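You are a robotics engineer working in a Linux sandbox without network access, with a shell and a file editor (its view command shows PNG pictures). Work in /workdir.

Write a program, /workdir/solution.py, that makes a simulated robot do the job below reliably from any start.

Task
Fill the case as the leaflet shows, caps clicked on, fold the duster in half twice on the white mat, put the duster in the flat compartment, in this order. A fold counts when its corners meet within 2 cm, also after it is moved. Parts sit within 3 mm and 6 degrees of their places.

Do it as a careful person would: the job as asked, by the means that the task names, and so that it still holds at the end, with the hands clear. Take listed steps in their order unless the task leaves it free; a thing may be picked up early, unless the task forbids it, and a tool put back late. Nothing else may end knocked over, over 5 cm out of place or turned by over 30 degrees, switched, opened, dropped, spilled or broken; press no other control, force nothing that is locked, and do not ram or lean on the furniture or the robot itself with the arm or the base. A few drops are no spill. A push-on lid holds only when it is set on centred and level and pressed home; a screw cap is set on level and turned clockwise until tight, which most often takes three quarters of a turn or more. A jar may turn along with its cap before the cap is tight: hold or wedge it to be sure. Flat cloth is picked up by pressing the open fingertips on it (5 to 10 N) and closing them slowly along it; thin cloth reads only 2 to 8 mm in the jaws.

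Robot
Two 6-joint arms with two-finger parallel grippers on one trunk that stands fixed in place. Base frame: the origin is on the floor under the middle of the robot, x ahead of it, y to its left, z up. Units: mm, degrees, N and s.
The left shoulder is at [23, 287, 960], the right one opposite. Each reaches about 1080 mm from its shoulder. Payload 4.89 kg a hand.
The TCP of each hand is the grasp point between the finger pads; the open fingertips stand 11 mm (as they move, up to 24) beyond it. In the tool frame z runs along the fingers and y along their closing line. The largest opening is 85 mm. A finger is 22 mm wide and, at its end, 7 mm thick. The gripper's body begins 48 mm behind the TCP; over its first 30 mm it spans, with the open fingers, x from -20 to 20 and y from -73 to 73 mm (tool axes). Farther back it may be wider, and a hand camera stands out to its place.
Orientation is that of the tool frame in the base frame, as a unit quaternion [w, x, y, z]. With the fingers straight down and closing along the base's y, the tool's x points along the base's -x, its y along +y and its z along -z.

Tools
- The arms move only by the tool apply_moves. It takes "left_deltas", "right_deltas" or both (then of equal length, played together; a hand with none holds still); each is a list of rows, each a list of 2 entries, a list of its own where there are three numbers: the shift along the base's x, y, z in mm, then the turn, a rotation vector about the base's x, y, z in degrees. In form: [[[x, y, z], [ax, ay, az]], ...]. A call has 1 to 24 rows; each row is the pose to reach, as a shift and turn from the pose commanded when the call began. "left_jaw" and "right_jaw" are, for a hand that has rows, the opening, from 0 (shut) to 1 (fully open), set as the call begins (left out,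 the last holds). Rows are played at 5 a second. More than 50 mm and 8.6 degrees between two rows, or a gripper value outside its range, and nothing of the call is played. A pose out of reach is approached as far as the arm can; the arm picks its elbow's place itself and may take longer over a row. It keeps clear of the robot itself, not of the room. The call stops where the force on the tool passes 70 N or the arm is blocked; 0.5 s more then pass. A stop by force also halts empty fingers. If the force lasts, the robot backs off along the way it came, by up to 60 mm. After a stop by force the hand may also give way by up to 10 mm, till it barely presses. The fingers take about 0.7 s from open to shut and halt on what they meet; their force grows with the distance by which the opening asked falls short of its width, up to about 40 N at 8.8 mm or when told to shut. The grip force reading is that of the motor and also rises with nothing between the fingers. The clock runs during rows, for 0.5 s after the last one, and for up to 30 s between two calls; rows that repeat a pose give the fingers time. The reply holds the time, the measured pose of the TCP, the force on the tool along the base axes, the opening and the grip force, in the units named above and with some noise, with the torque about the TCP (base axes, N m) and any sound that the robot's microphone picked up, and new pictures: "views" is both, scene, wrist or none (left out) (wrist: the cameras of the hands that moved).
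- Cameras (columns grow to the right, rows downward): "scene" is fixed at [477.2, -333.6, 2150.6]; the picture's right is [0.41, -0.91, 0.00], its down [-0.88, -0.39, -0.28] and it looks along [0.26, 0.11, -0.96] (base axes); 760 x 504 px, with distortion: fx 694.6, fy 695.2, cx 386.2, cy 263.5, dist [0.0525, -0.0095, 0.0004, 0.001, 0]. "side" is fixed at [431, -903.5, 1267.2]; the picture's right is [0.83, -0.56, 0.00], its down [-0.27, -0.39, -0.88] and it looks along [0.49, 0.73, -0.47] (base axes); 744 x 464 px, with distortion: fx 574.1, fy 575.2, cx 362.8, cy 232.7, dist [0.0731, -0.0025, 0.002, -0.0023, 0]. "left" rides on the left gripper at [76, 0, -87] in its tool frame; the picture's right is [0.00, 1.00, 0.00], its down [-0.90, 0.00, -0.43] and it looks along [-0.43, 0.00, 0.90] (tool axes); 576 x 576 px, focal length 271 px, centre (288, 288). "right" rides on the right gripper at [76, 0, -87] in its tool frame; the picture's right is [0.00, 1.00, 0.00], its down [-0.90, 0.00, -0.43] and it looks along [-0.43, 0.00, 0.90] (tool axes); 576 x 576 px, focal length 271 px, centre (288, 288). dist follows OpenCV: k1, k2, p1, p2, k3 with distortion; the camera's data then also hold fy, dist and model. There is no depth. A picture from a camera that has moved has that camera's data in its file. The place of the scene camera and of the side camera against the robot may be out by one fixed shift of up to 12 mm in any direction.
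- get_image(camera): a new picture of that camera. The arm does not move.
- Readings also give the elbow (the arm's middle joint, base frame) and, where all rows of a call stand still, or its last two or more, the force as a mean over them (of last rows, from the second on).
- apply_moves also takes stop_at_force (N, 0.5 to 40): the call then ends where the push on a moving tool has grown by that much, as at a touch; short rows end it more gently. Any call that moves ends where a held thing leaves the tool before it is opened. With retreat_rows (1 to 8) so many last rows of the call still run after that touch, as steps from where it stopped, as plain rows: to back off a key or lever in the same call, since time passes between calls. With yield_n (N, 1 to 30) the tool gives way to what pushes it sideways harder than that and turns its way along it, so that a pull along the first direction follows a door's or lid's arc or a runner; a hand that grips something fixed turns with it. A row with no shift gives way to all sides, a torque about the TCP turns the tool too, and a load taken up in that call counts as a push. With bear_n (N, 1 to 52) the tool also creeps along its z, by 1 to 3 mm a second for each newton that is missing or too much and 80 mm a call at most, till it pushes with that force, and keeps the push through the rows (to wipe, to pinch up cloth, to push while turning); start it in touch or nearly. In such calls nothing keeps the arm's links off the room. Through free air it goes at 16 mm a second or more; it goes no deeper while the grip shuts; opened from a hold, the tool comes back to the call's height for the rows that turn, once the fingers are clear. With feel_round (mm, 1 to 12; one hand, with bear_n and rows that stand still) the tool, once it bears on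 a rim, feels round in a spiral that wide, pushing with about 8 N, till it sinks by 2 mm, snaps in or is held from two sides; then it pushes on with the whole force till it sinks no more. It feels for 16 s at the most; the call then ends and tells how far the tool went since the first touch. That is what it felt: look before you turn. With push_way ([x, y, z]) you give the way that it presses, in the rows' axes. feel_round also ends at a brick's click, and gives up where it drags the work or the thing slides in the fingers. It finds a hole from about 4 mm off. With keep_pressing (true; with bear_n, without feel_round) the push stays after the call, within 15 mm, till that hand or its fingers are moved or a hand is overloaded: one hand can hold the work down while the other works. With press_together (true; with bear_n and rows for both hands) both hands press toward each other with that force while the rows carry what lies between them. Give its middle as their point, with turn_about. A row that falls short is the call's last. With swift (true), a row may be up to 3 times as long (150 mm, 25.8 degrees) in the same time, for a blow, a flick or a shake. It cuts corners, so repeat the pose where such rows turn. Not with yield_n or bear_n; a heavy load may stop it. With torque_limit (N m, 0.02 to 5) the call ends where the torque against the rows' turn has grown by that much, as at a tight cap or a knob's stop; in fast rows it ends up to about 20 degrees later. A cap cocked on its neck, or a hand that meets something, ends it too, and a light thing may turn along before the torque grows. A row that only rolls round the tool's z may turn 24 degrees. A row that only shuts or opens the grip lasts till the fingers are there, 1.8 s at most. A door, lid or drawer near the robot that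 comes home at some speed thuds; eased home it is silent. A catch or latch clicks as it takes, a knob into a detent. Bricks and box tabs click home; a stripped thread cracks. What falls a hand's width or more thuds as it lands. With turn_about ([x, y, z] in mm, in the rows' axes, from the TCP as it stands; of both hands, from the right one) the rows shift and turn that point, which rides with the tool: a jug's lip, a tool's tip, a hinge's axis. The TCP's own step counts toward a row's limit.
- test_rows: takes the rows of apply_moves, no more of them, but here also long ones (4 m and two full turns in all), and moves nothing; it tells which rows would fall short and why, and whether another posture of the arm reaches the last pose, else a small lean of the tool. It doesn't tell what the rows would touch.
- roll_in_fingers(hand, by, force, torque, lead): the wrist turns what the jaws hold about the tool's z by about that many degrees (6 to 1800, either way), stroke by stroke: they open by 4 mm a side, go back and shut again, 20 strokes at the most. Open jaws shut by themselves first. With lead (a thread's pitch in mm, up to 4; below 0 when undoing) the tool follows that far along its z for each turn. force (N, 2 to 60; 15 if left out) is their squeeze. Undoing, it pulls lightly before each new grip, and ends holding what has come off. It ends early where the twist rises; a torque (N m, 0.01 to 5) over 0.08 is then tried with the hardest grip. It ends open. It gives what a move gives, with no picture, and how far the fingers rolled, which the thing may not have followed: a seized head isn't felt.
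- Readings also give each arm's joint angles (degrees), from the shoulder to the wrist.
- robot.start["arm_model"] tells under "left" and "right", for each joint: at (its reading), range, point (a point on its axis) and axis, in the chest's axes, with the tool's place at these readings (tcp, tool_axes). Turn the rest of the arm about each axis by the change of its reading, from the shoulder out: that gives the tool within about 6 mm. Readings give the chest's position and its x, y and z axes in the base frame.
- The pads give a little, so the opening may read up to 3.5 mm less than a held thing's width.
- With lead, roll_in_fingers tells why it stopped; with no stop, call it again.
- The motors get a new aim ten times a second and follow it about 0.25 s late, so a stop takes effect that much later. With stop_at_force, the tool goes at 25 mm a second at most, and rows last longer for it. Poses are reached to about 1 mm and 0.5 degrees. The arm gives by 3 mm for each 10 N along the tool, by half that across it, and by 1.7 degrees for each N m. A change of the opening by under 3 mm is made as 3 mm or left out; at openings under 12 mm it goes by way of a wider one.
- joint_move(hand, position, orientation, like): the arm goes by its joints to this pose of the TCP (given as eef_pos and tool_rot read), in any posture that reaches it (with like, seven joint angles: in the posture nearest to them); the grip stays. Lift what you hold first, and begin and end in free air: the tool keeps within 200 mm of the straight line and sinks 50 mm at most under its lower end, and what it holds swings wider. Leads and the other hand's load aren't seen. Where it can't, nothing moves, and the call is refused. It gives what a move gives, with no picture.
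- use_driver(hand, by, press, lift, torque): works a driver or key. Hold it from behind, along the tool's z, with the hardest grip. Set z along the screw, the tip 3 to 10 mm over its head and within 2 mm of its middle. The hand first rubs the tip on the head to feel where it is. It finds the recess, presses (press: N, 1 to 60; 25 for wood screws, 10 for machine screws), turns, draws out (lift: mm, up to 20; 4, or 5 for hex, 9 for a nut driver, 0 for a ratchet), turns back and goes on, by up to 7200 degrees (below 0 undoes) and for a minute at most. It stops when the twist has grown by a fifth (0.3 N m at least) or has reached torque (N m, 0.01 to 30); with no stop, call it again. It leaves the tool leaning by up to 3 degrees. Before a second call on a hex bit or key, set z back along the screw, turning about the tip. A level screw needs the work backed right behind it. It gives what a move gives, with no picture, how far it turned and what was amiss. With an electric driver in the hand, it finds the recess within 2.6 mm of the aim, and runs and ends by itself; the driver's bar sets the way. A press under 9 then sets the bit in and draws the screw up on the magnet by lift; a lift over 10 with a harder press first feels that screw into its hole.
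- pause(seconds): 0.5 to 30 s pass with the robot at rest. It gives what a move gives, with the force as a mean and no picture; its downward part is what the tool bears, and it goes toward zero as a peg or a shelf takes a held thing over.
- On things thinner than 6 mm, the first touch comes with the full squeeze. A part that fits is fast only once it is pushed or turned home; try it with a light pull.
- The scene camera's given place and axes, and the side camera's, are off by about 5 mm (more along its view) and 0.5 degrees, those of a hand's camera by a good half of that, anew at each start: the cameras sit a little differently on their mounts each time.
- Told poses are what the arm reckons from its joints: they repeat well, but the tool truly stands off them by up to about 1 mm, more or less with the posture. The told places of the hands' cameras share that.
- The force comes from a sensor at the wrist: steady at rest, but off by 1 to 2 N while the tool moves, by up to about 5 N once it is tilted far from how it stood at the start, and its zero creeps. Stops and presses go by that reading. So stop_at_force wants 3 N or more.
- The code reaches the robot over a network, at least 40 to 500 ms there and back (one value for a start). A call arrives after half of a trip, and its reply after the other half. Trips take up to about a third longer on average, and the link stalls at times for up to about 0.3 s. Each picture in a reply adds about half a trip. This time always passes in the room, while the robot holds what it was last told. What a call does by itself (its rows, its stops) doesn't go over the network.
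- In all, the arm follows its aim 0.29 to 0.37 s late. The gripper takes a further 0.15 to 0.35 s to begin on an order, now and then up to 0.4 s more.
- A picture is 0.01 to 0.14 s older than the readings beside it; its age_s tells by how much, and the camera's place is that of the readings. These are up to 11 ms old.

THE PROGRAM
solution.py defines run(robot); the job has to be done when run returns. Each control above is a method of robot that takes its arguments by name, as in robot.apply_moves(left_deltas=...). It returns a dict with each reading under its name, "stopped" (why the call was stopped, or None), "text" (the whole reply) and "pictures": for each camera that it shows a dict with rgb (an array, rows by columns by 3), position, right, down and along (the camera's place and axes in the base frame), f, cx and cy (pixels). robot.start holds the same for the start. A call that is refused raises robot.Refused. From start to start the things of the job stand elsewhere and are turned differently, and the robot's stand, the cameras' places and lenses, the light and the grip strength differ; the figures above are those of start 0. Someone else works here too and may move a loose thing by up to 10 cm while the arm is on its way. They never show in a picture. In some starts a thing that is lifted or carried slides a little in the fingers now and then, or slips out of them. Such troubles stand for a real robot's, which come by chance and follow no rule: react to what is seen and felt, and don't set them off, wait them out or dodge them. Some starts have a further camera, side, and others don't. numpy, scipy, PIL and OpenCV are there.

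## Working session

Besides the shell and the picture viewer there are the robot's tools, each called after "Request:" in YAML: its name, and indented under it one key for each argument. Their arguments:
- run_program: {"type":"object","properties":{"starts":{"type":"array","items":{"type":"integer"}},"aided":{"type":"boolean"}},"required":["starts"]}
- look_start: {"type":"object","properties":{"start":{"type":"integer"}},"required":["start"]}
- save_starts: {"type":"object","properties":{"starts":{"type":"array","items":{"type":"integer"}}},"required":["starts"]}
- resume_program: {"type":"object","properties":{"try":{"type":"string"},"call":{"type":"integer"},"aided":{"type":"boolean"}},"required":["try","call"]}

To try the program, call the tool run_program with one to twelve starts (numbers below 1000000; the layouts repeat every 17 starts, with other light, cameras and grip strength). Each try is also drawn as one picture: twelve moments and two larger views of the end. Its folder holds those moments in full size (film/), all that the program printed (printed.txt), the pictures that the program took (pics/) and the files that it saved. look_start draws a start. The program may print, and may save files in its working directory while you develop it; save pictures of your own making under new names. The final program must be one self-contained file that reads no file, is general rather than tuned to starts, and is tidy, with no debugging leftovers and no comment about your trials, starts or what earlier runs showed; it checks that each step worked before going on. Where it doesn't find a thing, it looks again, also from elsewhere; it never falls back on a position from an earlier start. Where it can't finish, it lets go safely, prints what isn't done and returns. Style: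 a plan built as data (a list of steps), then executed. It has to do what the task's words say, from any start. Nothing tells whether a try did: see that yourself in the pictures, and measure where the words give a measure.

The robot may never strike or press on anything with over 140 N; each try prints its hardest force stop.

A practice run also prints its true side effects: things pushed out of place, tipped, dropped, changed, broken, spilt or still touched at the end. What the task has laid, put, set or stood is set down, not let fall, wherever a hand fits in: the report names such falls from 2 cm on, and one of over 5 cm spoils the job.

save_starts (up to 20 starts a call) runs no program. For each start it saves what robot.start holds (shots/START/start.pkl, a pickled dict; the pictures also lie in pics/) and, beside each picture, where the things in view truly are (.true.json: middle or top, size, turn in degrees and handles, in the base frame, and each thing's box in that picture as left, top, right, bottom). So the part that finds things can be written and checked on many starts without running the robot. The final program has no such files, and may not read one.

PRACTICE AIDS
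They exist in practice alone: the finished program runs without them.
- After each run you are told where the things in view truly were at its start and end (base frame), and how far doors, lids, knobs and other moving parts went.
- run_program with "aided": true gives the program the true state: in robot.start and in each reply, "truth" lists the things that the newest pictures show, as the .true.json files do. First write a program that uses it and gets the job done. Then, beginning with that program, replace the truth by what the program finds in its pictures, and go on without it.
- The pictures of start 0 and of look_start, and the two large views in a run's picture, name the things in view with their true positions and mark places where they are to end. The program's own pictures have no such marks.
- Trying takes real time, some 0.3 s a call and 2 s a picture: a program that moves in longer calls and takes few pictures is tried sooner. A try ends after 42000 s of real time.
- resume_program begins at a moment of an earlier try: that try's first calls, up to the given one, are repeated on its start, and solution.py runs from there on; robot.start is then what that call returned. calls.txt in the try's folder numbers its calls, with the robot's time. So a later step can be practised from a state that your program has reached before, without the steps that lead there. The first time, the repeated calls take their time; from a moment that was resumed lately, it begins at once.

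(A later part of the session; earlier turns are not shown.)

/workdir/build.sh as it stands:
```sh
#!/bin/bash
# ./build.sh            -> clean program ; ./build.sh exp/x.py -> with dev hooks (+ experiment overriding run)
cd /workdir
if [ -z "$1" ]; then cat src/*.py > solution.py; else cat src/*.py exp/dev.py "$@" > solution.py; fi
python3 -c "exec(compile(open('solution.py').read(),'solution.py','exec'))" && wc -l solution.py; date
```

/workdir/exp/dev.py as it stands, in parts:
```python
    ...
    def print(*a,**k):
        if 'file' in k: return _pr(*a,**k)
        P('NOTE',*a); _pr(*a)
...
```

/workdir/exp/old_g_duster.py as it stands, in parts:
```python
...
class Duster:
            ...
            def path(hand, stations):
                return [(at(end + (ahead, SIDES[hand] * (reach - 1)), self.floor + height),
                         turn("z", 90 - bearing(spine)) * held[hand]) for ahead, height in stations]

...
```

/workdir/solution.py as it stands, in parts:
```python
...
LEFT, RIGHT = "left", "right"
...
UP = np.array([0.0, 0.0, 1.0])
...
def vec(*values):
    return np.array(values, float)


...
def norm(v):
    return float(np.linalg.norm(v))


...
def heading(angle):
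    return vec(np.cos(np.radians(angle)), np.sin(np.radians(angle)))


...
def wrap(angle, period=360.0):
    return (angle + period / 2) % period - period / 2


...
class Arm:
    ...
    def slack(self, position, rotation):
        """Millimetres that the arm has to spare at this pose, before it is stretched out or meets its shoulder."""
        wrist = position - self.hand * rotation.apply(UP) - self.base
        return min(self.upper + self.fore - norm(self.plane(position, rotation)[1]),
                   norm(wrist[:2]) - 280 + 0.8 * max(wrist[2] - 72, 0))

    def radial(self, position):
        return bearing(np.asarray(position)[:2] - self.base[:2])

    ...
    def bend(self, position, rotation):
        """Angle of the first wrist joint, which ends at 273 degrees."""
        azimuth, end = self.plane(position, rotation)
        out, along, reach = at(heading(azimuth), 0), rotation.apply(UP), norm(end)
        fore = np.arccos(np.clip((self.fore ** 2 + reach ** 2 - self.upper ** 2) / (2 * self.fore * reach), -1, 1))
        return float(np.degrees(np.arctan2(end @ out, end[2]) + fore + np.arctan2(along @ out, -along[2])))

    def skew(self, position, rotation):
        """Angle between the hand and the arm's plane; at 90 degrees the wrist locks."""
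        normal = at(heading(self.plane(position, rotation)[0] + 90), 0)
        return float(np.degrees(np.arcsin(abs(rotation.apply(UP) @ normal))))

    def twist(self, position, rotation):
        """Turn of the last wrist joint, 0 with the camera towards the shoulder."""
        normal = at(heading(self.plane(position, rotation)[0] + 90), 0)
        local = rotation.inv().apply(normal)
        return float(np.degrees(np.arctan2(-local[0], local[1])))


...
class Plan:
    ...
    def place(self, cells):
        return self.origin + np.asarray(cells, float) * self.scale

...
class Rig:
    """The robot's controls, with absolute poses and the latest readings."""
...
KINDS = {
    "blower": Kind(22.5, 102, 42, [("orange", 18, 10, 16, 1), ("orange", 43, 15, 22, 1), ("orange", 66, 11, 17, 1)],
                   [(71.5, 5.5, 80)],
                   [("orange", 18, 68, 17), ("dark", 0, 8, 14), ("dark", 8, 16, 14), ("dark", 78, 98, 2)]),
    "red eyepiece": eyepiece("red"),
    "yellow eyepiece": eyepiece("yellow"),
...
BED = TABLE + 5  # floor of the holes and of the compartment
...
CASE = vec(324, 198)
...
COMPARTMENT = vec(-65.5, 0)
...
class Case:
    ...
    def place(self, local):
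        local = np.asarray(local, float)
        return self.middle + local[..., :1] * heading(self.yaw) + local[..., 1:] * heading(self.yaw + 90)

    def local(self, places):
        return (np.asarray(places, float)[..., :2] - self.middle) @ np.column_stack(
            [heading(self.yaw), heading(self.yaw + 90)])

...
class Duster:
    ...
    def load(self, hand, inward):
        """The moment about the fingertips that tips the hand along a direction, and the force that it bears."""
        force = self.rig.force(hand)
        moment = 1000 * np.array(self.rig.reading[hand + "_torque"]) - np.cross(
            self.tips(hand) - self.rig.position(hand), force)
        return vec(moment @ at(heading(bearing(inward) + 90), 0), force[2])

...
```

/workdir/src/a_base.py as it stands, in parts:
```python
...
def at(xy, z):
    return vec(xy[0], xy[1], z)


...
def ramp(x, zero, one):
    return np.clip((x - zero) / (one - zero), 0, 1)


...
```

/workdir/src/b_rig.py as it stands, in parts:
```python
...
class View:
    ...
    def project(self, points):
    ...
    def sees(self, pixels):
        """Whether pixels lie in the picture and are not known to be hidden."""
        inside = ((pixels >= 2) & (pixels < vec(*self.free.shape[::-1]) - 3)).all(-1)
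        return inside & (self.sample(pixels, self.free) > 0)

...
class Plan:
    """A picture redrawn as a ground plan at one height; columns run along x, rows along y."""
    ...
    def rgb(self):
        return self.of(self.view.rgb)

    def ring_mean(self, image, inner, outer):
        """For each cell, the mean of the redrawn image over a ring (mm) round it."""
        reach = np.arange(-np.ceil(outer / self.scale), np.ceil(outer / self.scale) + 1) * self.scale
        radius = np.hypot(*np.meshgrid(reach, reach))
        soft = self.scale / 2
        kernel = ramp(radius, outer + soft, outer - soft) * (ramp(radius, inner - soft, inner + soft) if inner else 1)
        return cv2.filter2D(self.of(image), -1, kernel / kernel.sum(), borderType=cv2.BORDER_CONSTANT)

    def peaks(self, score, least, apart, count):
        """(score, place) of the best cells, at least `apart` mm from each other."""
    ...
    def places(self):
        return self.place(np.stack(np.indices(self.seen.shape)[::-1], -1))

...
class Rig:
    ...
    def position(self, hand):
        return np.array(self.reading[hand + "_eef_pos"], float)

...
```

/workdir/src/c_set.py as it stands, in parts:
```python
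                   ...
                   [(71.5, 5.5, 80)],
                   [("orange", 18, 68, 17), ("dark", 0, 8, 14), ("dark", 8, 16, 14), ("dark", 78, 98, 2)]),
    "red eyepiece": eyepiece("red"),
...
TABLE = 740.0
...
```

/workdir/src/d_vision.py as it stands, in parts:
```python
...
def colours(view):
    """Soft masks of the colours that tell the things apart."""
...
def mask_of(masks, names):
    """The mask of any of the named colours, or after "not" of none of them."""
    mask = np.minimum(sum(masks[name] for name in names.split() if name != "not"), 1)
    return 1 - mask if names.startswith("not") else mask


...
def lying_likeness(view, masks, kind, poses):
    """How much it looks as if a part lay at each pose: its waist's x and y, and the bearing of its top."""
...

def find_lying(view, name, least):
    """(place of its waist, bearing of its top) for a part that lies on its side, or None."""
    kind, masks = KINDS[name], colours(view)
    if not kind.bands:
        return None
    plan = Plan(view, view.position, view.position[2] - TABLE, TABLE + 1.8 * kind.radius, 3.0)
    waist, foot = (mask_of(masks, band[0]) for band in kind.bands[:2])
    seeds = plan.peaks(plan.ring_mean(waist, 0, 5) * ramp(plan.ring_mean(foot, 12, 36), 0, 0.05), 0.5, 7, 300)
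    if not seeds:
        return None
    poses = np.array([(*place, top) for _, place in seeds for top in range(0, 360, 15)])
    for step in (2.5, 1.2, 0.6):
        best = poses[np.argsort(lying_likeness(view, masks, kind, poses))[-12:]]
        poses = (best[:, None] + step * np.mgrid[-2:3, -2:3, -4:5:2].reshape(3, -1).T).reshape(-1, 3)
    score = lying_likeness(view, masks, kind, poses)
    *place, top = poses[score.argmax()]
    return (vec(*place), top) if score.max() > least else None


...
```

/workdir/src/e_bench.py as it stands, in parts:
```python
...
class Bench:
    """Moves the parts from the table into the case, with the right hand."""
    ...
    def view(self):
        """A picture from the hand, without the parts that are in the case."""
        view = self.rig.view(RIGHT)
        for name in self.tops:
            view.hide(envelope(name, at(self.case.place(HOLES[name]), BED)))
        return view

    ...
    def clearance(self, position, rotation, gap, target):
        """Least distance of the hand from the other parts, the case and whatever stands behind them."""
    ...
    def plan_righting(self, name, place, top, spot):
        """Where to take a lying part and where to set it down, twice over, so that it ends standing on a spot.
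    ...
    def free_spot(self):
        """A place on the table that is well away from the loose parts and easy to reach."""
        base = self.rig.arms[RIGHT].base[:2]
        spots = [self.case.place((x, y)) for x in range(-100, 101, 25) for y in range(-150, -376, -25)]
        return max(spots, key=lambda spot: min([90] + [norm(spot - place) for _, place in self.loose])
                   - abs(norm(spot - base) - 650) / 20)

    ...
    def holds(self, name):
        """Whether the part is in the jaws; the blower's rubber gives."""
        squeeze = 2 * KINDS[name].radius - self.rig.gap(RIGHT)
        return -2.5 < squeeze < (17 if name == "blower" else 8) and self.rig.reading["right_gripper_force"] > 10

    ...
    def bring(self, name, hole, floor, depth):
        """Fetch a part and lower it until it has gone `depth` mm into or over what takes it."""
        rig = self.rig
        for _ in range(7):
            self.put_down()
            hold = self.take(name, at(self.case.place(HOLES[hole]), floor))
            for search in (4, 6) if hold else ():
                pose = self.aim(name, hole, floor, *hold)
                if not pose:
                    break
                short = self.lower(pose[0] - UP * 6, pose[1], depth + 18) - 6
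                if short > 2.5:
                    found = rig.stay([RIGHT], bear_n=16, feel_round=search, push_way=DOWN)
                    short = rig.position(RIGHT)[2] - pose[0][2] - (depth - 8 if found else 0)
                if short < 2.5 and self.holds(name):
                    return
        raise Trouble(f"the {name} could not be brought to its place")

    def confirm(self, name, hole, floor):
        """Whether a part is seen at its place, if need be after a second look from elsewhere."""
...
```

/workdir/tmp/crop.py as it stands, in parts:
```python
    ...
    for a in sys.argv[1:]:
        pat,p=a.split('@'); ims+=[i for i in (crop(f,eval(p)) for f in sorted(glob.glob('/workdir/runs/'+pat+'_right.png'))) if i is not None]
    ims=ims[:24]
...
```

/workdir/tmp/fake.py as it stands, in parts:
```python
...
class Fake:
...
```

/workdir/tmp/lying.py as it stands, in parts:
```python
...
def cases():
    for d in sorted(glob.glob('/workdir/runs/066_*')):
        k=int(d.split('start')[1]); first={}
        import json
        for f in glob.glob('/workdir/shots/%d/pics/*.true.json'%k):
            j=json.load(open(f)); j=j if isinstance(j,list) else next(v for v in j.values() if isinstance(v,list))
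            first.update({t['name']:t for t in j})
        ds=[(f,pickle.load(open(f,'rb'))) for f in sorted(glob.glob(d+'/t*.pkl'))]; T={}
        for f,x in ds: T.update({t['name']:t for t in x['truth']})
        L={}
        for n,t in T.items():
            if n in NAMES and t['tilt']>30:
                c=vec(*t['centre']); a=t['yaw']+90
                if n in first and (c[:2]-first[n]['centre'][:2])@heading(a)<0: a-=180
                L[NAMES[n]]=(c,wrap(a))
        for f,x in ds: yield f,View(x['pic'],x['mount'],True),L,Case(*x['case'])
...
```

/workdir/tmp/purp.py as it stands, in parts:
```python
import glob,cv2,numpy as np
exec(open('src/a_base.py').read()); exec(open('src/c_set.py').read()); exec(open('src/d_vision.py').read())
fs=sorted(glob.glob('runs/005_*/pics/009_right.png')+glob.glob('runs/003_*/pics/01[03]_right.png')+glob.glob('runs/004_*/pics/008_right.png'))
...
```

```bash
cd /workdir && python3 - <<'EOF'
p='src/e_bench.py'; s=open(p).read()
s=s.replace('''                if short < 2.5 and self.holds(name):
                    return
        raise''','''                if short < 2.5 and self.holds(name):
                    return
            if hold and not self.holds(name) and self.confirm(name, hole, floor):
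                return
        raise''')
open(p,'w').write(s)
EOF
./build.sh
cat > tmp/right_dry.py <<'EOF'
import sys,json,pickle,time; sys.path.insert(0,'/workdir/tmp')
exec(open('/workdir/solution.py').read().split('# ================================================================ dev')[0])
from fake import Fake
from multiprocessing import Pool
NAMES={'red eyepiece':'red eyepiece','yellow eyepiece':'yellow eyepiece','blue eyepiece':'blue eyepiece','brass extender tube':'tube','lens fluid bottle':'bottle','orange dust blower':'blower','white eye cap':'white cap','green tube cap':'green cap','teal bottle cap':'teal cap'}
ORDER=['tube','bottle','blower','blue eyepiece','yellow eyepiece','red eyepiece']
def one(i):
    rng=np.random.default_rng(i); rb=Fake(i); T=rb.start['truth']; out=[]
    import glob
    TT={}
    for f in sorted(glob.glob('/workdir/shots/%d/pics/*.true.json'%i)):
        for t in json.load(open(f))['things']: TT[(t['name'],tuple(np.round(t.get('centre',t.get('top'))[:2])))]=t
    T=list(TT.values())
    c=next(t for t in T if t['name']=='eyepiece case')
    for k,n in enumerate(ORDER):
        rig=Rig(rb); b=Bench(rig); b.case=Case(c['centre'][:2],c['yaw']+90)
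        P=[(NAMES[t['name']],vec(*t['centre'][:2])) for t in T if t['name'] in NAMES]
        if n not in dict(P): continue
        b.loose=[(m,p) for m,p in P if m not in ORDER[:k+1]]; b.tops={m:BED+KINDS[m].height for m in ORDER[:k]}
        for _ in range(2):
            for t in range(200):
                top=rng.uniform(-180,180); place=dict(P)[n]+heading(rng.uniform(0,360))*rng.uniform(30,100)+heading(top)*KINDS[n].waist
                pts=[place+heading(top)*d for d in (-KINDS[n].waist+10,0,KINDS[n].height-KINDS[n].waist-10)]
                if all(norm(q-p)>KINDS[n].radius+KINDS[m].radius for q in pts for m,p in b.loose) and all(max(np.abs(b.case.local(q))-CASE/2)>KINDS[n].radius for q in pts): break
            t0=time.process_time(); spot=b.free_spot()
            try: pl=b.plan_righting(n,place,top,spot)
            except Trouble as e: out.append('%d %s UNREACH r=%.0f top-rad %.0f'%(i,n,norm(place-rig.arms[RIGHT].base[:2]),wrap(top-rig.arms[RIGHT].radial(place)))); continue
            arm=rig.arms[RIGHT]; g=2*KINDS[n].radius+14; bed=b.case.place(COMPARTMENT)
            s='%2d %-8s r%4.0f free%3.0f t%.1f '%(i,n[:8],norm(place-arm.base[:2]),min(norm(spot-p) for _,p in b.loose),time.process_time()-t0)
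            for pose,pt in zip([*pl[0],*pl[1]],(place,bed,bed,spot)):
                s+='| a%2.0f c%3.0f s%3.0f w%4.0f k%2.0f b%3.0f'%(np.degrees(np.arccos(min(1,-pose[1].apply(UP)[2]))),b.clearance(*pose,g,pt),arm.slack(*pose),arm.twist(*pose),arm.skew(*pose),arm.bend(*pose))
            out.append(s)
    return out
for o in Pool(2).map(one,range(17)): print('\n'.join(o))
EOF
time python3 tmp/right_dry.py > tmp/rd.txt; wc -l tmp/rd.txt; grep -c UNREACH tmp/rd.txt; grep UNREACH tmp/rd.txt | head -20; grep -v UNREACH tmp/rd.txt | awk 'NR%5==0' | head -45
```

```text
1831 solution.py
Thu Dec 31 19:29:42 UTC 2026
204 tmp/rd.txt
1
14 bottle UNREACH r=1063 top-rad -21
 0 blower   r 839 free 92 t0.2 | a 0 c 83 s 87 w  85 k 0 b113| a 0 c 53 s126 w 101 k 0 b119| a55 c 25 s 83 w -51 k48 b 86| a35 c 18 s265 w   3 k 2 b178
 0 yellow e r 686 free 94 t0.2 | a 0 c 36 s242 w  73 k 0 b132| a 0 c 52 s126 w -79 k 0 b119| a55 c 18 s 83 w -51 k48 b 86| a35 c 42 s274 w   0 k 0 b190
 1 bottle   r 427 free 85 t0.1 | a 0 c 51 s147 w  11 k 0 b154| a 0 c 54 s240 w 105 k 0 b132| a55 c 20 s177 w -43 k44 b 93| a35 c 44 s139 w   3 k 2 b202
 1 blue eye r 516 free 97 t0.2 | a 0 c 87 s236 w -83 k 0 b147| a 0 c 53 s240 w -45 k 0 b132| a55 c 16 s 71 w -22 k28 b 64| a35 c 32 s162 w  -0 k 0 b202
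 2 tube     r 565 free 97 t0.2 | a 0 c 26 s285 w -76 k 0 b143| a 0 c 57 s185 w -60 k 0 b126| a55 c 26 s 65 w -32 k37 b 69| a35 c 23 s293 w  -3 k 2 b186
 2 blower   r 724 free 95 t0.2 | a 0 c 24 s203 w -57 k 0 b128| a 0 c 58 s185 w -60 k 0 b126| a55 c 26 s 65 w -32 k37 b 69| a35 c 52 s237 w   2 k 1 b192
 2 red eyep r 852 free107 t0.2 | a 8 c 14 s100 w  55 k 5 b123| a 8 c 37 s149 w-100 k 1 b113| a55 c 28 s 75 w  51 k48 b 85| a35 c 40 s228 w   4 k 3 b195
 3 bottle   r 321 free 92 t0.1 | a 4 c 15 s 59 w -78 k 1 b154| a 4 c 46 s 58 w  95 k 0 b165| a55 c 27 s 74 w -35 k39 b123| a35 c 32 s 69 w -47 k27 b196
 3 yellow e r 191 free 91 t0.1 | a49 c -0 s 43 w  30 k40 b136| a49 c 21 s270 w  -1 k17 b 96| a55 c 17 s284 w   9 k12 b 89| a35 c 31 s 68 w  -4 k 3 b215
 4 tube     r 926 free 91 t0.1 | a16 c 23 s 67 w  19 k 5 b128| a16 c 48 s261 w -50 k12 b147| a55 c 29 s 59 w -23 k29 b 62| a35 c 13 s139 w   9 k 6 b202
 4 blue eye r 557 free110 t0.2 | a21 c 14 s303 w  14 k18 b128| a21 c 31 s277 w -38 k21 b144| a55 c 15 s 59 w -23 k29 b 62| a35 c 39 s226 w   4 k 3 b195
 4 red eyep r 472 free110 t0.2 | a 0 c103 s192 w -33 k 0 b150| a 0 c 46 s225 w-106 k 0 b130| a55 c 28 s 88 w  44 k45 b 81| a35 c 39 s226 w   4 k 3 b195
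 5 blower   r 876 free 91 t0.2 | a 4 c 21 s 58 w -21 k 4 b110| a 4 c 51 s221 w -55 k 2 b133| a55 c 23 s 70 w -29 k35 b 67| a35 c 12 s217 w  19 k13 b192
 5 yellow e r 599 free 91 t0.2 | a25 c  5 s304 w -25 k25 b138| a25 c 33 s 83 w  72 k 9 b 87| a55 c 28 s 73 w  45 k45 b 79| a35 c 37 s222 w  -3 k 2 b195
 6 bottle   r 573 free 86 t0.1 | a 0 c 16 s293 w  47 k 0 b143| a 0 c 51 s243 w  94 k 0 b146| a55 c 20 s246 w -48 k47 b119| a35 c 45 s193 w  -5 k 3 b196
 6 blue eye r 354 free 86 t0.2 | a 0 c 15 s 74 w  56 k 0 b158| a 0 c 55 s243 w  14 k 0 b146| a55 c 15 s155 w   6 k 8 b 70| a35 c 13 s226 w -20 k14 b192
 7 tube     r 646 free 92 t0.2 | a 0 c 56 s282 w  -1 k 0 b136| a 0 c 57 s207 w 105 k 0 b128| a55 c 24 s146 w -45 k45 b 90| a35 c 51 s228 w   2 k 2 b193
 7 blower   r 800 free 92 t0.2 | a18 c 12 s202 w  65 k 0 b150| a18 c 34 s121 w-106 k 3 b 99| a55 c 28 s 78 w  45 k45 b 80| a35 c 52 s229 w   2 k 2 b193
 7 red eyep r 625 free 92 t0.2 | a 0 c 44 s303 w -32 k 0 b138| a 0 c 47 s207 w  75 k 0 b128| a55 c 28 s 77 w  45 k45 b 80| a35 c 39 s228 w   2 k 2 b195
 8 bottle   r 829 free 95 t0.1 | a20 c -0 s100 w  64 k20 b112| a20 c 41 s 79 w 111 k11 b 94| a55 c 24 s 76 w -43 k44 b 79| a35 c 59 s170 w  -2 k 1 b199
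 8 yellow e r 912 free 95 t0.1 | a 9 c 15 s 53 w  45 k 3 b117| a 9 c 50 s174 w  90 k 8 b130| a55 c 25 s 71 w  61 k51 b 93| a35 c 48 s174 w  -2 k 1 b201
 9 tube     r 656 free 94 t0.1 | a 0 c 21 s272 w -11 k 0 b135| a 0 c 58 s203 w -55 k 0 b128| a55 c 25 s 65 w -28 k34 b 66| a35 c 12 s244 w   3 k 2 b191
 9 blue eye r 649 free 99 t0.2 | a 0 c 79 s279 w -90 k 0 b136| a 0 c 58 s203 w -55 k 0 b128| a55 c 25 s 65 w -28 k34 b 66| a35 c 16 s219 w   3 k 2 b196
 9 red eyep r 652 free134 t0.2 | a 0 c 68 s276 w  83 k 0 b136| a 0 c 52 s203 w -75 k 0 b128| a55 c 19 s141 w -45 k45 b 89| a35 c 32 s225 w   4 k 3 b195
10 blower   r 706 free 98 t0.2 | a 0 c 22 s221 w  58 k 0 b130| a 0 c 52 s219 w 100 k 0 b129| a55 c 26 s181 w -50 k48 b 99| a35 c 14 s286 w  23 k16 b183
10 yellow e r 641 free 98 t0.2 | a 0 c 18 s288 w -63 k 0 b137| a 0 c 51 s219 w 100 k 0 b130| a55 c 19 s181 w -50 k48 b 99| a35 c 18 s284 w   2 k 2 b188
11 bottle   r 566 free 86 t0.1 | a 0 c 33 s286 w -75 k 0 b144| a 0 c 55 s153 w 106 k 0 b123| a55 c 24 s 83 w -44 k45 b 80| a35 c 12 s262 w -45 k26 b164
11 blue eye r 706 free104 t0.2 | a 0 c 18 s222 w  79 k 0 b130| a 0 c 55 s152 w 106 k 0 b122| a55 c 24 s 85 w -44 k45 b 81| a35 c 47 s230 w   1 k 0 b194
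12 tube     r 768 free 76 t0.2 | a 0 c 42 s158 w -70 k 0 b123| a 0 c 56 s217 w -45 k 0 b129| a55 c 26 s 49 w -22 k28 b 59| a35 c 12 s287 w  16 k11 b185
12 blower   r 877 free 97 t0.2 | a 4 c 23 s 55 w -13 k 4 b109| a 4 c 48 s198 w 104 k 1 b123| a55 c 25 s158 w -45 k45 b 91| a35 c 46 s234 w   5 k 4 b192
12 red eyep r 798 free 97 t0.2 | a 0 c 44 s128 w  81 k 0 b120| a 0 c 50 s218 w 105 k 0 b129| a55 c 18 s157 w -45 k45 b 91| a35 c 31 s234 w   5 k 4 b194
13 bottle   r 803 free 94 t0.1 | a20 c  2 s178 w -78 k18 b136| a20 c 42 s165 w  98 k17 b114| a55 c 24 s159 w -45 k45 b 92| a35 c 22 s244 w  -2 k 1 b191
13 yellow e r 470 free 94 t0.2 | a 0 c 24 s190 w  77 k 0 b150| a 0 c 50 s220 w  64 k 0 b130| a55 c 28 s 53 w  35 k40 b 68| a35 c 12 s248 w  -2 k 1 b192
14 tube     r 766 free 95 t0.2 | a 0 c 18 s161 w  27 k 0 b124| a 0 c 57 s154 w -73 k 0 b122| a55 c 24 s 86 w -44 k45 b 81| a35 c 21 s243 w  -3 k 2 b191
14 blue eye r 741 free159 t0.2 | a 0 c 33 s186 w  72 k 0 b126| a 0 c 57 s154 w -73 k 0 b122| a55 c 24 s 86 w -44 k45 b 81| a35 c 40 s230 w  -1 k 1 b194
15 tube     r 655 free 89 t0.2 | a 0 c 42 s273 w  73 k 0 b135| a 0 c 57 s201 w -56 k 0 b128| a55 c 26 s 66 w -29 k35 b 67| a35 c 15 s242 w  -5 k 3 b191
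15 blower   r1019 free 89 t0.1 | a37 c 27 s 34 w 134 k 9 b147| a37 c 25 s 50 w -52 k13 b 71| a55 c 26 s 66 w -29 k35 b 67| a35 c 14 s242 w  -5 k 3 b191
15 red eyep r 778 free104 t0.2 | a 0 c 13 s149 w  49 k 0 b122| a 0 c 47 s202 w  74 k 0 b128| a55 c 28 s 70 w  45 k45 b 79| a35 c 35 s230 w  -1 k 1 b194
16 bottle   r 757 free 81 t0.1 | a 8 c 15 s202 w  73 k 2 b138| a 8 c 43 s259 w-106 k 2 b125| a55 c 27 s143 w  41 k43 b 87| a35 c 41 s303 w  -5 k 3 b184
16 yellow e r 533 free 91 t0.2 | a25 c 11 s143 w -47 k 3 b190| a25 c 24 s190 w 106 k10 b101| a55 c 19 s242 w -45 k45 b101| a35 c 24 s236 w  -7 k 5 b194
real	0m19.649s
user	0m36.430s
sys	0m0.173s
```

```bash
cd /workdir && cat > tmp/st.py <<'EOF'
import sys,json,glob
exec(open('/workdir/solution.py').read().split('# ================================================================ dev')[0])
NAMES={'red eyepiece','yellow eyepiece','blue eyepiece','brass extender tube','lens fluid bottle','orange dust blower','white eye cap','green tube cap','teal bottle cap'}
for i in range(17):
    TT={}
    for f in sorted(glob.glob('/workdir/shots/%d/pics/*.true.json'%i)):
        for t in json.load(open(f))['things']: TT[(t['name'],tuple(np.round(t.get('centre',t.get('top'))[:2])))]=t
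    T=list(TT.values()); c=next(t for t in T if t['name']=='eyepiece case'); m=next((t for t in T if t['name']=='white mat'),None)
    case=Case(c['centre'][:2],c['yaw']+90); P=np.array([t['centre'][:2] for t in T if t['name'] in NAMES]); L=case.local(P)
    print(i,case.middle,round(wrap(case.yaw)),'mat',m and np.round(case.middle-m['top'][:2]),'local',L.min(0).round(),L.max(0).round(),'base',(P-case.middle).min(0).round(),(P-case.middle).max(0).round(), 'xmin-mat',m and round(P[:,0].min()-m['top'][0]))
print(sorted({t['name'] for t in T}))
EOF
python3 tmp/st.py
```

```text
0 [ 882. -169.] -6 mat [  42. -319.] local [-211. -342.] [167. -51.] base [-215. -339.] [144. -29.] xmin-mat -173
1 [679. -10.] 2 mat [ -11. -310.] local [-157. -389.] [ 127. -148.] base [-146. -385.] [ 135. -151.] xmin-mat -157
2 [764. -46.] -3 mat [  24. -296.] local [-165. -416.] [ 209. -156.] base [-180. -418.] [ 193. -148.] xmin-mat -156
3 [ 439. -255.] -1 mat [  -1. -305.] local [-157. -418.] [ 120. -143.] base [-161. -420.] [ 117. -145.] xmin-mat -162
4 [683.   6.] -1 mat [  -7. -294.] local [-133. -436.] [ 212. -150.] base [-139. -435.] [ 207. -154.] xmin-mat -146
5 [706.   8.] -1 mat [  16. -292.] local [-173. -424.] [ 188. -138.] base [-180. -423.] [ 181. -139.] xmin-mat -164
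6 [ 574. -151.] 0 mat [  34. -301.] local [-173. -402.] [ 206. -147.] base [-173. -402.] [ 206. -147.] xmin-mat -139
7 [709.  -2.] -3 mat [  19. -302.] local [-116. -435.] [ 214. -146.] base [-131. -429.] [ 198. -152.] xmin-mat -112
8 [778.  -8.] -8 mat [ -12. -308.] local [ -86. -390.] [ 220. -146.] base [-119. -417.] [ 177. -155.] xmin-mat -131
9 [ 778. -107.] 0 mat [  38. -307.] local [-206. -420.] [  75. -155.] base [-206. -420.] [  75. -155.] xmin-mat -168
10 [ 785. -162.] 0 mat [  45. -312.] local [-194. -408.] [ 145. -146.] base [-194. -408.] [ 145. -146.] xmin-mat -149
11 [770.   9.] 1 mat [ -20. -291.] local [-156. -423.] [ 161. -159.] base [-153. -425.] [ 166. -162.] xmin-mat -173
12 [ 762. -102.] 5 mat [  22. -302.] local [-217. -385.] [ 112. -160.] base [-195. -385.] [ 133. -152.] xmin-mat -173
13 [692.  -5.] -7 mat [   2. -305.] local [-132. -411.] [ 206. -173.] base [-165. -411.] [ 182. -186.] xmin-mat -163
14 [770.   2.] -3 mat [ -20. -298.] local [-122. -428.] [226. -68.] base [-139. -429.] [220. -80.] xmin-mat -159
15 [ 775. -100.] -2 mat [ -15. -300.] local [-136. -337.] [ 259. -159.] base [-147. -339.] [ 253. -160.] xmin-mat -162
16 [ 678. -105.] 1 mat [ -12. -305.] local [-161. -400.] [ 184. -152.] base [-158. -400.] [ 189. -149.] xmin-mat -170
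['blue eyepiece', 'brass extender tube', 'duster', 'eyepiece case', 'flat compartment', 'green tube cap', 'lens fluid bottle', 'orange dust blower', 'red eyepiece', 'teal bottle cap', 'white eye cap', 'white mat', 'yellow eyepiece']
```

```bash
cd /workdir && sed -i 's/for x in range(-100, 101, 25) for y in range(-150, -376, -25)/for x in range(-50, 126, 25) for y in range(-150, -376, -25)/' src/e_bench.py && ./build.sh && cat > tmp/lie_test.py <<'EOF'
import sys; sys.path.insert(0,'/workdir/tmp')
from lying import *
out={}; up=[]; t0=time.time(); n_=0
for f,v,L,case in cases():
    for n in NAMES.values():
        r=find_lying(v,n,0); n_+=1
        c,a=L.get(n,(None,None)); vis=c is not None and norm(c[:2]-v.position[:2])<0.9*(v.position[2]-TABLE) and v.sees(v.project(c+np.outer([-35,0,35],at(heading(a),0)))).all()
        if r is None:
            if vis: out.setdefault(n,[]).append('MISS')
            continue
        p,top=r; s=lying_likeness(v,colours(v),KINDS[n],np.array([[*p,top]]))[0]
        if c is not None:
            w=c[:2]+heading(a)*(KINDS[n].waist-KINDS[n].height/2); e=p[:2]-w
            if norm(e)<15 or vis: out.setdefault(n,[]).append('%.2f(%d,%d,%d)%s%s'%(s,round(e@heading(a)),round(e@heading(a+90)),wrap(top-a),'' if vis else '~','L' if v.position[2]<1000 else '')); continue
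        if s>0.08: out.setdefault('false '+n,[]).append('%.2f'%s)
for k,x in sorted(out.items()): print(k,' '.join(x))
print((time.time()-t0)/n_)
EOF
cat > tmp/lie_false.py <<'EOF'
import sys,glob; sys.path.insert(0,'/workdir/tmp')
from crop import *
from multiprocessing import Pool
def one(f):
    v=load(f); o=[]
    if v.position[2]<900 or v.axes[2,2]>-0.3: return o
    for n in KINDS:
        if KINDS[n].bands:
            r=find_lying(v,n,0.28)
            if r: o.append((n,round(float(lying_likeness(v,colours(v),KINDS[n],np.array([[*r[0],r[1]]]))[0]),2),round(np.degrees(np.arctan(norm(r[0][:2]-v.position[:2])/(v.position[2]-770)))),f.split('runs/')[1].replace('/pics','').replace('_right.png','')))
    return o
fs=[f for d in ('064_start34','064_start37','064_start42','064_start46','056_start3','056_start8','056_start10','009_start17','009_start31') for f in sorted(glob.glob('/workdir/runs/'+d+'/pics/*_right.png'))[:26]]
R=sorted(sum(Pool(2).map(one,fs),[]),key=lambda x:(x[0],-x[1]))
print(len(fs))
for n in KINDS: print(n,sum(x[0]==n for x in R),[x[1:] for x in R if x[0]==n][:14])
EOF
cat tmp/crop.py | head -20; time python3 tmp/lie_test.py; time python3 tmp/lie_false.py
```

```text
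1831 solution.py
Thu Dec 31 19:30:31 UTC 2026
import sys,json,glob,numpy as np,cv2
exec(open('/workdir/solution.py').read().split('# ================================================================ dev')[0])
def load(f):
    j=json.load(open(f[:-4]+'.json')); j['rgb']=cv2.imread(f)[:,:,::-1].copy(); return View(j,np.zeros(6),True)
def crop(f,p,h=55):
    v=load(f); q=v.project(vec(*p)); d=norm(vec(*p)-v.position)
    if not v.sees(q[None])[0]: return None
    H=int(h*271/d*1.1); im=cv2.copyMakeBorder(v.rgb,200,200,200,200,0); x,y=(q+200).astype(int)
    im=cv2.resize(im[y-H:y+H,x-H:x+H],(300,300),interpolation=cv2.INTER_CUBIC)[:,:,::-1].copy(); cv2.putText(im,f.split('runs/')[1].replace('start','').replace('pics/','')[:-10],(3,14),0,0.5,(0,255,255),1); return im
if __name__=='__main__':
    ims=[]
    for a in sys.argv[1:]:
        pat,p=a.split('@'); ims+=[i for i in (crop(f,eval(p)) for f in sorted(glob.glob('/workdir/runs/'+pat+'_right.png'))) if i is not None]
    ims=ims[:24]
    while len(ims)%6: ims.append(ims[0]*0)
    cv2.imwrite('/workdir/tmp/m.png',np.vstack([np.hstack(ims[i:i+6]) for i in range(0,len(ims),6)]))
blower 0.88(-1,-1,14) 0.90(1,-3,13) 0.82(-1,1,11) 0.91(1,-2,13) 0.84(1,-10,6) 0.85(-1,-1,13) 0.61(0,1,10)L 0.94(0,-3,13)L 0.88(0,-3,15)L 0.94(-1,-1,13)L 0.89(-1,-2,4) 0.95(0,-3,6) 0.97(-1,-2,3) 0.88(2,-5,9) 0.96(0,-2,5)L 0.74(0,-3,3) 0.97(2,-2,4) 0.75(0,-1,3) 0.81(2,-3,3)~ 1.00(2,-3,6)L 0.95(2,-2,3)L 0.99(2,-1,4)L
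bottle 0.48(0,-1,0) 0.54(0,0,0) 0.50(0,-1,1) 0.41(-1,-1,0) 0.77(0,-1,0) 0.52(-1,-1,0) 0.57(0,-1,0)L 0.67(0,-1,0)L 0.39(0,0,1)L 0.51(-1,-2,0) 0.48(-1,-1,0) 0.55(0,-2,0) 0.04(-1,2,-6)~ 0.58(-1,-1,0) 0.47(-1,-1,0)L 0.67(-1,-3,2)L 0.57(-1,-2,0)L 0.56(0,-2,0) 0.77(1,-1,0) 0.57(2,-1,0) 0.70(0,-1,0) 0.63(1,-2,0) 0.56(1,-1,0)L 0.75(1,-2,0)L
false blower 0.28 0.45
false blue eyepiece 0.13 0.16 0.10 0.13 0.13 0.16 0.12 0.08 0.14 0.12 0.10 0.09
false red eyepiece 0.16 0.17 0.15 0.16 0.14
false tube 0.10 0.09
false yellow eyepiece 0.14 0.08 0.15 0.25 0.21 0.10 0.10 0.16 0.10 0.10 0.15 0.11
red eyepiece 0.86(3,-2,-5) 0.92(2,0,0) 0.88(3,0,-2) 0.76(0,-1,3) 0.88(2,-1,-4)~ 0.96(1,0,-1)L 0.90(2,-1,-5)L 0.79(1,0,0) 0.79(2,-1,0) 0.63(2,-1,-1) 0.77(1,-1,1)L 0.75(1,0,1)L 0.87(0,1,0)L 0.83(0,3,0) 0.66(2,2,-4) 0.58(1,6,-10) 0.98(0,3,0) 0.60(0,2,-1)L
tube 0.80(1,-2,-2) 0.82(1,-1,0) 0.81(1,-1,1) 0.70(1,-2,0) 0.81(0,-2,-2) 0.21(-1,-1,-1)~L 0.75(0,-2,-1)L 0.91(0,-1,0)L 0.39(-2,-2,-3)L 0.74(0,1,-2) 0.79(1,1,-3) 0.60(-1,0,0) 0.63(0,1,1) 0.76(0,1,-3) 0.35(-1,-9,15)~L 0.64(2,0,0)L 0.81(1,-1,-1) 0.85(1,-1,0) 0.78(1,-1,1) 0.89(1,-2,-1) 0.81(1,-2,0)~ 0.89(2,0,-1)L 0.75(2,0,0)L
yellow eyepiece 0.76(1,-2,2) 0.83(1,0,1) 0.91(1,-3,-2) 0.86(0,-3,1) 0.85(1,0,0)L 0.72(0,0,0)L 0.79(0,-2,-2) 0.74(1,0,2) 0.82(2,-1,-3) 0.87(0,-1,-1) 0.82(1,-1,-1)L 0.72(0,0,0)L 1.00(1,0,-2)L
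0.14623318286169143
234
blower 40 [(0.75, 33, '009_start31/105'), (0.7, 30, '064_start46/107'), (0.69, 41, '009_start17/102'), (0.66, 29, '056_start10/114'), (0.65, 32, '056_start3/102'), (0.63, 38, '009_start31/097'), (0.6, 33, '064_start37/117'), (0.6, 38, '056_start10/106'), (0.58, 37, '009_start17/110'), (0.56, 40, '064_start34/099'), (0.56, 38, '056_start3/072'), (0.55, 29, '009_start17/064'), (0.53, 36, '056_start8/067'), (0.52, 54, '056_start8/057')]
red eyepiece 5 [(0.64, 27, '056_start10/114'), (0.61, 26, '064_start46/107'), (0.61, 31, '009_start31/105'), (0.53, 39, '009_start17/110'), (0.28, 13, '056_start3/110')]
yellow eyepiece 29 [(0.62, 26, '064_start46/092'), (0.61, 48, '064_start42/025'), (0.61, 27, '056_start10/101'), (0.6, 28, '064_start42/096'), (0.59, 49, '056_start8/025'), (0.59, 28, '056_start8/102'), (0.57, 32, '064_start34/094'), (0.56, 27, '009_start31/091'), (0.55, 47, '064_start46/028'), (0.55, 43, '056_start10/023'), (0.54, 33, '009_start17/096'), (0.52, 50, '009_start31/025'), (0.51, 46, '056_start3/023'), (0.5, 30, '064_start42/079')]
blue eyepiece 24 [(0.61, 29, '064_start37/097'), (0.61, 27, '064_start46/077'), (0.61, 28, '056_start3/081'), (0.61, 28, '009_start17/081'), (0.59, 28, '064_start34/079'), (0.59, 28, '064_start37/070'), (0.59, 26, '056_start10/078'), (0.57, 27, '064_start37/077'), (0.56, 28, '056_start8/086'), (0.55, 26, '064_start42/079'), (0.54, 27, '009_start31/076'), (0.44, 37, '056_start10/109'), (0.43, 35, '009_start17/104'), (0.38, 49, '056_start8/110')]
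tube 80 [(1.0, 46, '064_start34/028'), (1.0, 47, '009_start17/029'), (0.88, 28, '064_start37/023'), (0.88, 28, '056_start3/023'), (0.85, 27, '064_start46/028'), (0.85, 28, '056_start10/023'), (0.85, 41, '009_start17/052'), (0.82, 47, '064_start46/061'), (0.82, 31, '056_start8/025'), (0.81, 41, '064_start34/051'), (0.81, 43, '064_start37/047'), (0.81, 48, '064_start37/053'), (0.81, 49, '064_start37/061'), (0.81, 30, '064_start42/025')]
bottle 3 [(0.44, 32, '056_start3/050'), (0.43, 33, '064_start37/038'), (0.41, 31, '056_start10/040')]
green cap 0 []
white cap 0 []
teal cap 0 []
real	0m31.368s
user	0m28.140s
sys	0m3.066s

real	1m23.283s
user	2m26.769s
sys	0m14.845s
```

```bash
cd /workdir && python3 - <<'EOF'
p='src/d_vision.py'; s=open(p).read()
s=s.replace('''def find_lying(view, name, least):
    """(place of its waist, bearing of its top) for a part that lies on its side, or None."""
    kind, masks = KINDS[name], colours(view)
    if not kind.bands:
        return None
    plan = Plan(view, view.position, view.position[2] - TABLE, TABLE + 1.8 * kind.radius, 3.0)
    waist, foot = (mask_of(masks, band[0]) for band in kind.bands[:2])
    seeds = plan.peaks(plan.ring_mean(waist, 0, 5) * ramp(plan.ring_mean(foot, 12, 36), 0, 0.05), 0.5, 7, 300)
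''','''def find_lying(view, name, middle, reach, least=0.33):
    """(place of its waist, bearing of its top) for a part that seems to lie on its side near a place, or None."""
    kind, masks = KINDS[name], colours(view)
    plan = Plan(view, middle, reach + 36, TABLE + 1.8 * kind.radius, 3.0)
    waist, foot = (mask_of(masks, band[0]) for band in kind.bands[:2])
    near = np.linalg.norm(plan.places() - middle[:2], axis=2) < reach
    seeds = plan.peaks(near * plan.ring_mean(waist, 0, 5) * ramp(plan.ring_mean(foot, 12, 36), 0, 0.05), 0.5, 7, 300)
''')
open(p,'w').write(s)
EOF
./build.sh; cat > tmp/lie_false.py <<'EOF'
import sys,glob; sys.path.insert(0,'/workdir/tmp')
from crop import *
from multiprocessing import Pool
def one(f):
    v=load(f); o=[]
    if v.position[2]<950 or v.axes[2,2]>-0.75: return o
    for n in KINDS:
        if KINDS[n].bands:
            r=find_lying(v,n,v.position,(v.position[2]-770)*0.3,0.15)
            if r: o.append((n,round(float(lying_likeness(v,colours(v),KINDS[n],np.array([[*r[0],r[1]]]))[0]),2),round(np.degrees(np.arctan(norm(r[0][:2]-v.position[:2])/(v.position[2]-770)))),f.split('runs/')[1].replace('/pics','').replace('_right.png','')))
    return o
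ds=[d for p in ('064_start34','064_start37','064_start42','064_start46','056_*','009_*','008_*','010_*') for d in glob.glob('/workdir/runs/'+p)]
fs=[f for d in ds for f in sorted(glob.glob(d+'/pics/*_right.png'))[:20]]
R=sorted(sum(Pool(2).map(one,fs),[]),key=lambda x:(x[0],-x[1]))
print(len(fs))
for n in KINDS: print(n,sum(x[0]==n for x in R),[x[1:] for x in R if x[0]==n][:22])
EOF
time python3 tmp/lie_false.py
```

```text
1830 solution.py
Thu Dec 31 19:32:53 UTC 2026
261
blower 7 [(0.42, 8, '008_start1/007'), (0.28, 19, '056_start3/056'), (0.28, 18, '009_start3/040'), (0.28, 18, '009_start3/046'), (0.26, 18, '056_start3/050'), (0.25, 18, '064_start37/038'), (0.25, 19, '064_start37/045')]
red eyepiece 0 []
yellow eyepiece 12 [(0.28, 17, '056_start8/032'), (0.26, 16, '009_start3/030'), (0.25, 18, '056_start10/031'), (0.25, 16, '056_start3/030'), (0.25, 18, '008_start1/034'), (0.23, 17, '064_start37/029'), (0.2, 18, '009_start31/032'), (0.19, 15, '056_start8/048'), (0.17, 7, '056_start8/040'), (0.16, 16, '064_start46/035'), (0.16, 17, '008_start14/034'), (0.15, 12, '064_start37/045')]
blue eyepiece 2 [(0.18, 18, '064_start34/019'), (0.15, 18, '009_start17/019')]
tube 10 [(0.25, 16, '008_start1/034'), (0.23, 14, '056_start3/030'), (0.21, 15, '064_start37/029'), (0.21, 15, '064_start42/032'), (0.21, 14, '009_start3/030'), (0.2, 15, '056_start8/032'), (0.2, 15, '056_start10/031'), (0.19, 13, '064_start46/035'), (0.19, 15, '008_start14/034'), (0.18, 16, '009_start31/032')]
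bottle 0 []
green cap 0 []
white cap 0 []
teal cap 0 []
real	0m46.290s
user	1m16.046s
sys	0m11.092s
```

```bash
cd /workdir && python3 - <<'EOF'
p='src/c_set.py'; s=open(p).read()
s=s.replace('''[("orange", 18, 68, 17), ("dark", 0, 8, 14), ("dark", 8, 16, 14), ("dark", 78, 98, 2)]),''','''[("orange", 24, 62, 17), ("dark", 0, 14, 14), ("orange", 18, 23, 10), ("orange", 64, 69, 9),
                    ("dark", 78, 98, 2)]),''')
open(p,'w').write(s)
p='tmp/lie_test.py'; s=open(p).read()
s=s.replace("find_lying(v,n,0)","find_lying(v,n,v.position,v.position[2]-TABLE,0)")
open(p,'w').write(s)
EOF
./build.sh; python3 tmp/lie_test.py | grep -i blower; python3 tmp/lie_false.py | grep blower; cat > tmp/lie_show.py <<'EOF'
import sys; sys.path.insert(0,'/workdir/tmp')
from lying import *
ims=[]
for f,v,L,case in cases():
    if v.position[2]>1000: continue
    for n,(c,a) in L.items():
        if norm(c[:2]-v.position[:2])>100: continue
        r=find_lying(v,n,c,40,0.2)
        if not r: continue
        im=v.rgb[:,:,::-1].copy(); k=KINDS[n]
        q=v.project(np.array([at(r[0]+heading(r[1])*d,TABLE+k.radius) for d in (-k.waist,0,k.height-k.waist)])); x,y=q[1].astype(int)
        im=cv2.resize(cv2.copyMakeBorder(im,100,100,100,100,0)[y+10:y+190,x+10:x+190],(360,360),interpolation=cv2.INTER_CUBIC)
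        for p in q: cv2.circle(im,tuple(((p-(x,y)+90.5)*2).astype(int).tolist()),3,(0,255,0),-1)
        t=[t for t in pickle.load(open(f,'rb'))['truth'] if NAMES.get(t['name'])==n]
        cv2.putText(im,'tilt %s z %s'%(t[0]['tilt'],t[0]['centre'][2]) if t else '',(3,18),0,0.6,(0,255,255),2); ims.append((n,im))
ims=[i for n,i in sorted(ims,key=lambda x:x[0])][:15]
while len(ims)%5: ims.append(ims[0]*0)
cv2.imwrite('/workdir/tmp/m.png',np.vstack([np.hstack(ims[i:i+5]) for i in range(0,len(ims),5)]))
EOF
python3 tmp/lie_show.py
```

```text
1831 solution.py
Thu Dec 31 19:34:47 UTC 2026
blower 0.99(1,-1,12) 1.00(2,-3,13) 0.95(2,-2,12) 0.96(2,-2,12) 0.70(1,-10,7) 1.00(2,-1,13) 0.82(2,2,10)L 1.00(1,-2,13)L 1.00(2,-1,14)L 1.00(1,0,12)L 0.99(1,-1,4) 1.00(0,-1,3) 1.00(1,-2,3) 1.00(1,-1,6) 0.14(11,-7,67)~ 1.00(2,-2,4)L 0.92(3,-1,3) 1.00(3,-1,5) 0.93(4,0,4) 0.88(4,-2,4)~ 1.00(2,-3,6)L 0.99(4,1,5)L 1.00(3,-2,5)L
false blower 0.29
blower 1 [(0.17, 7, '008_start1/007')]
```

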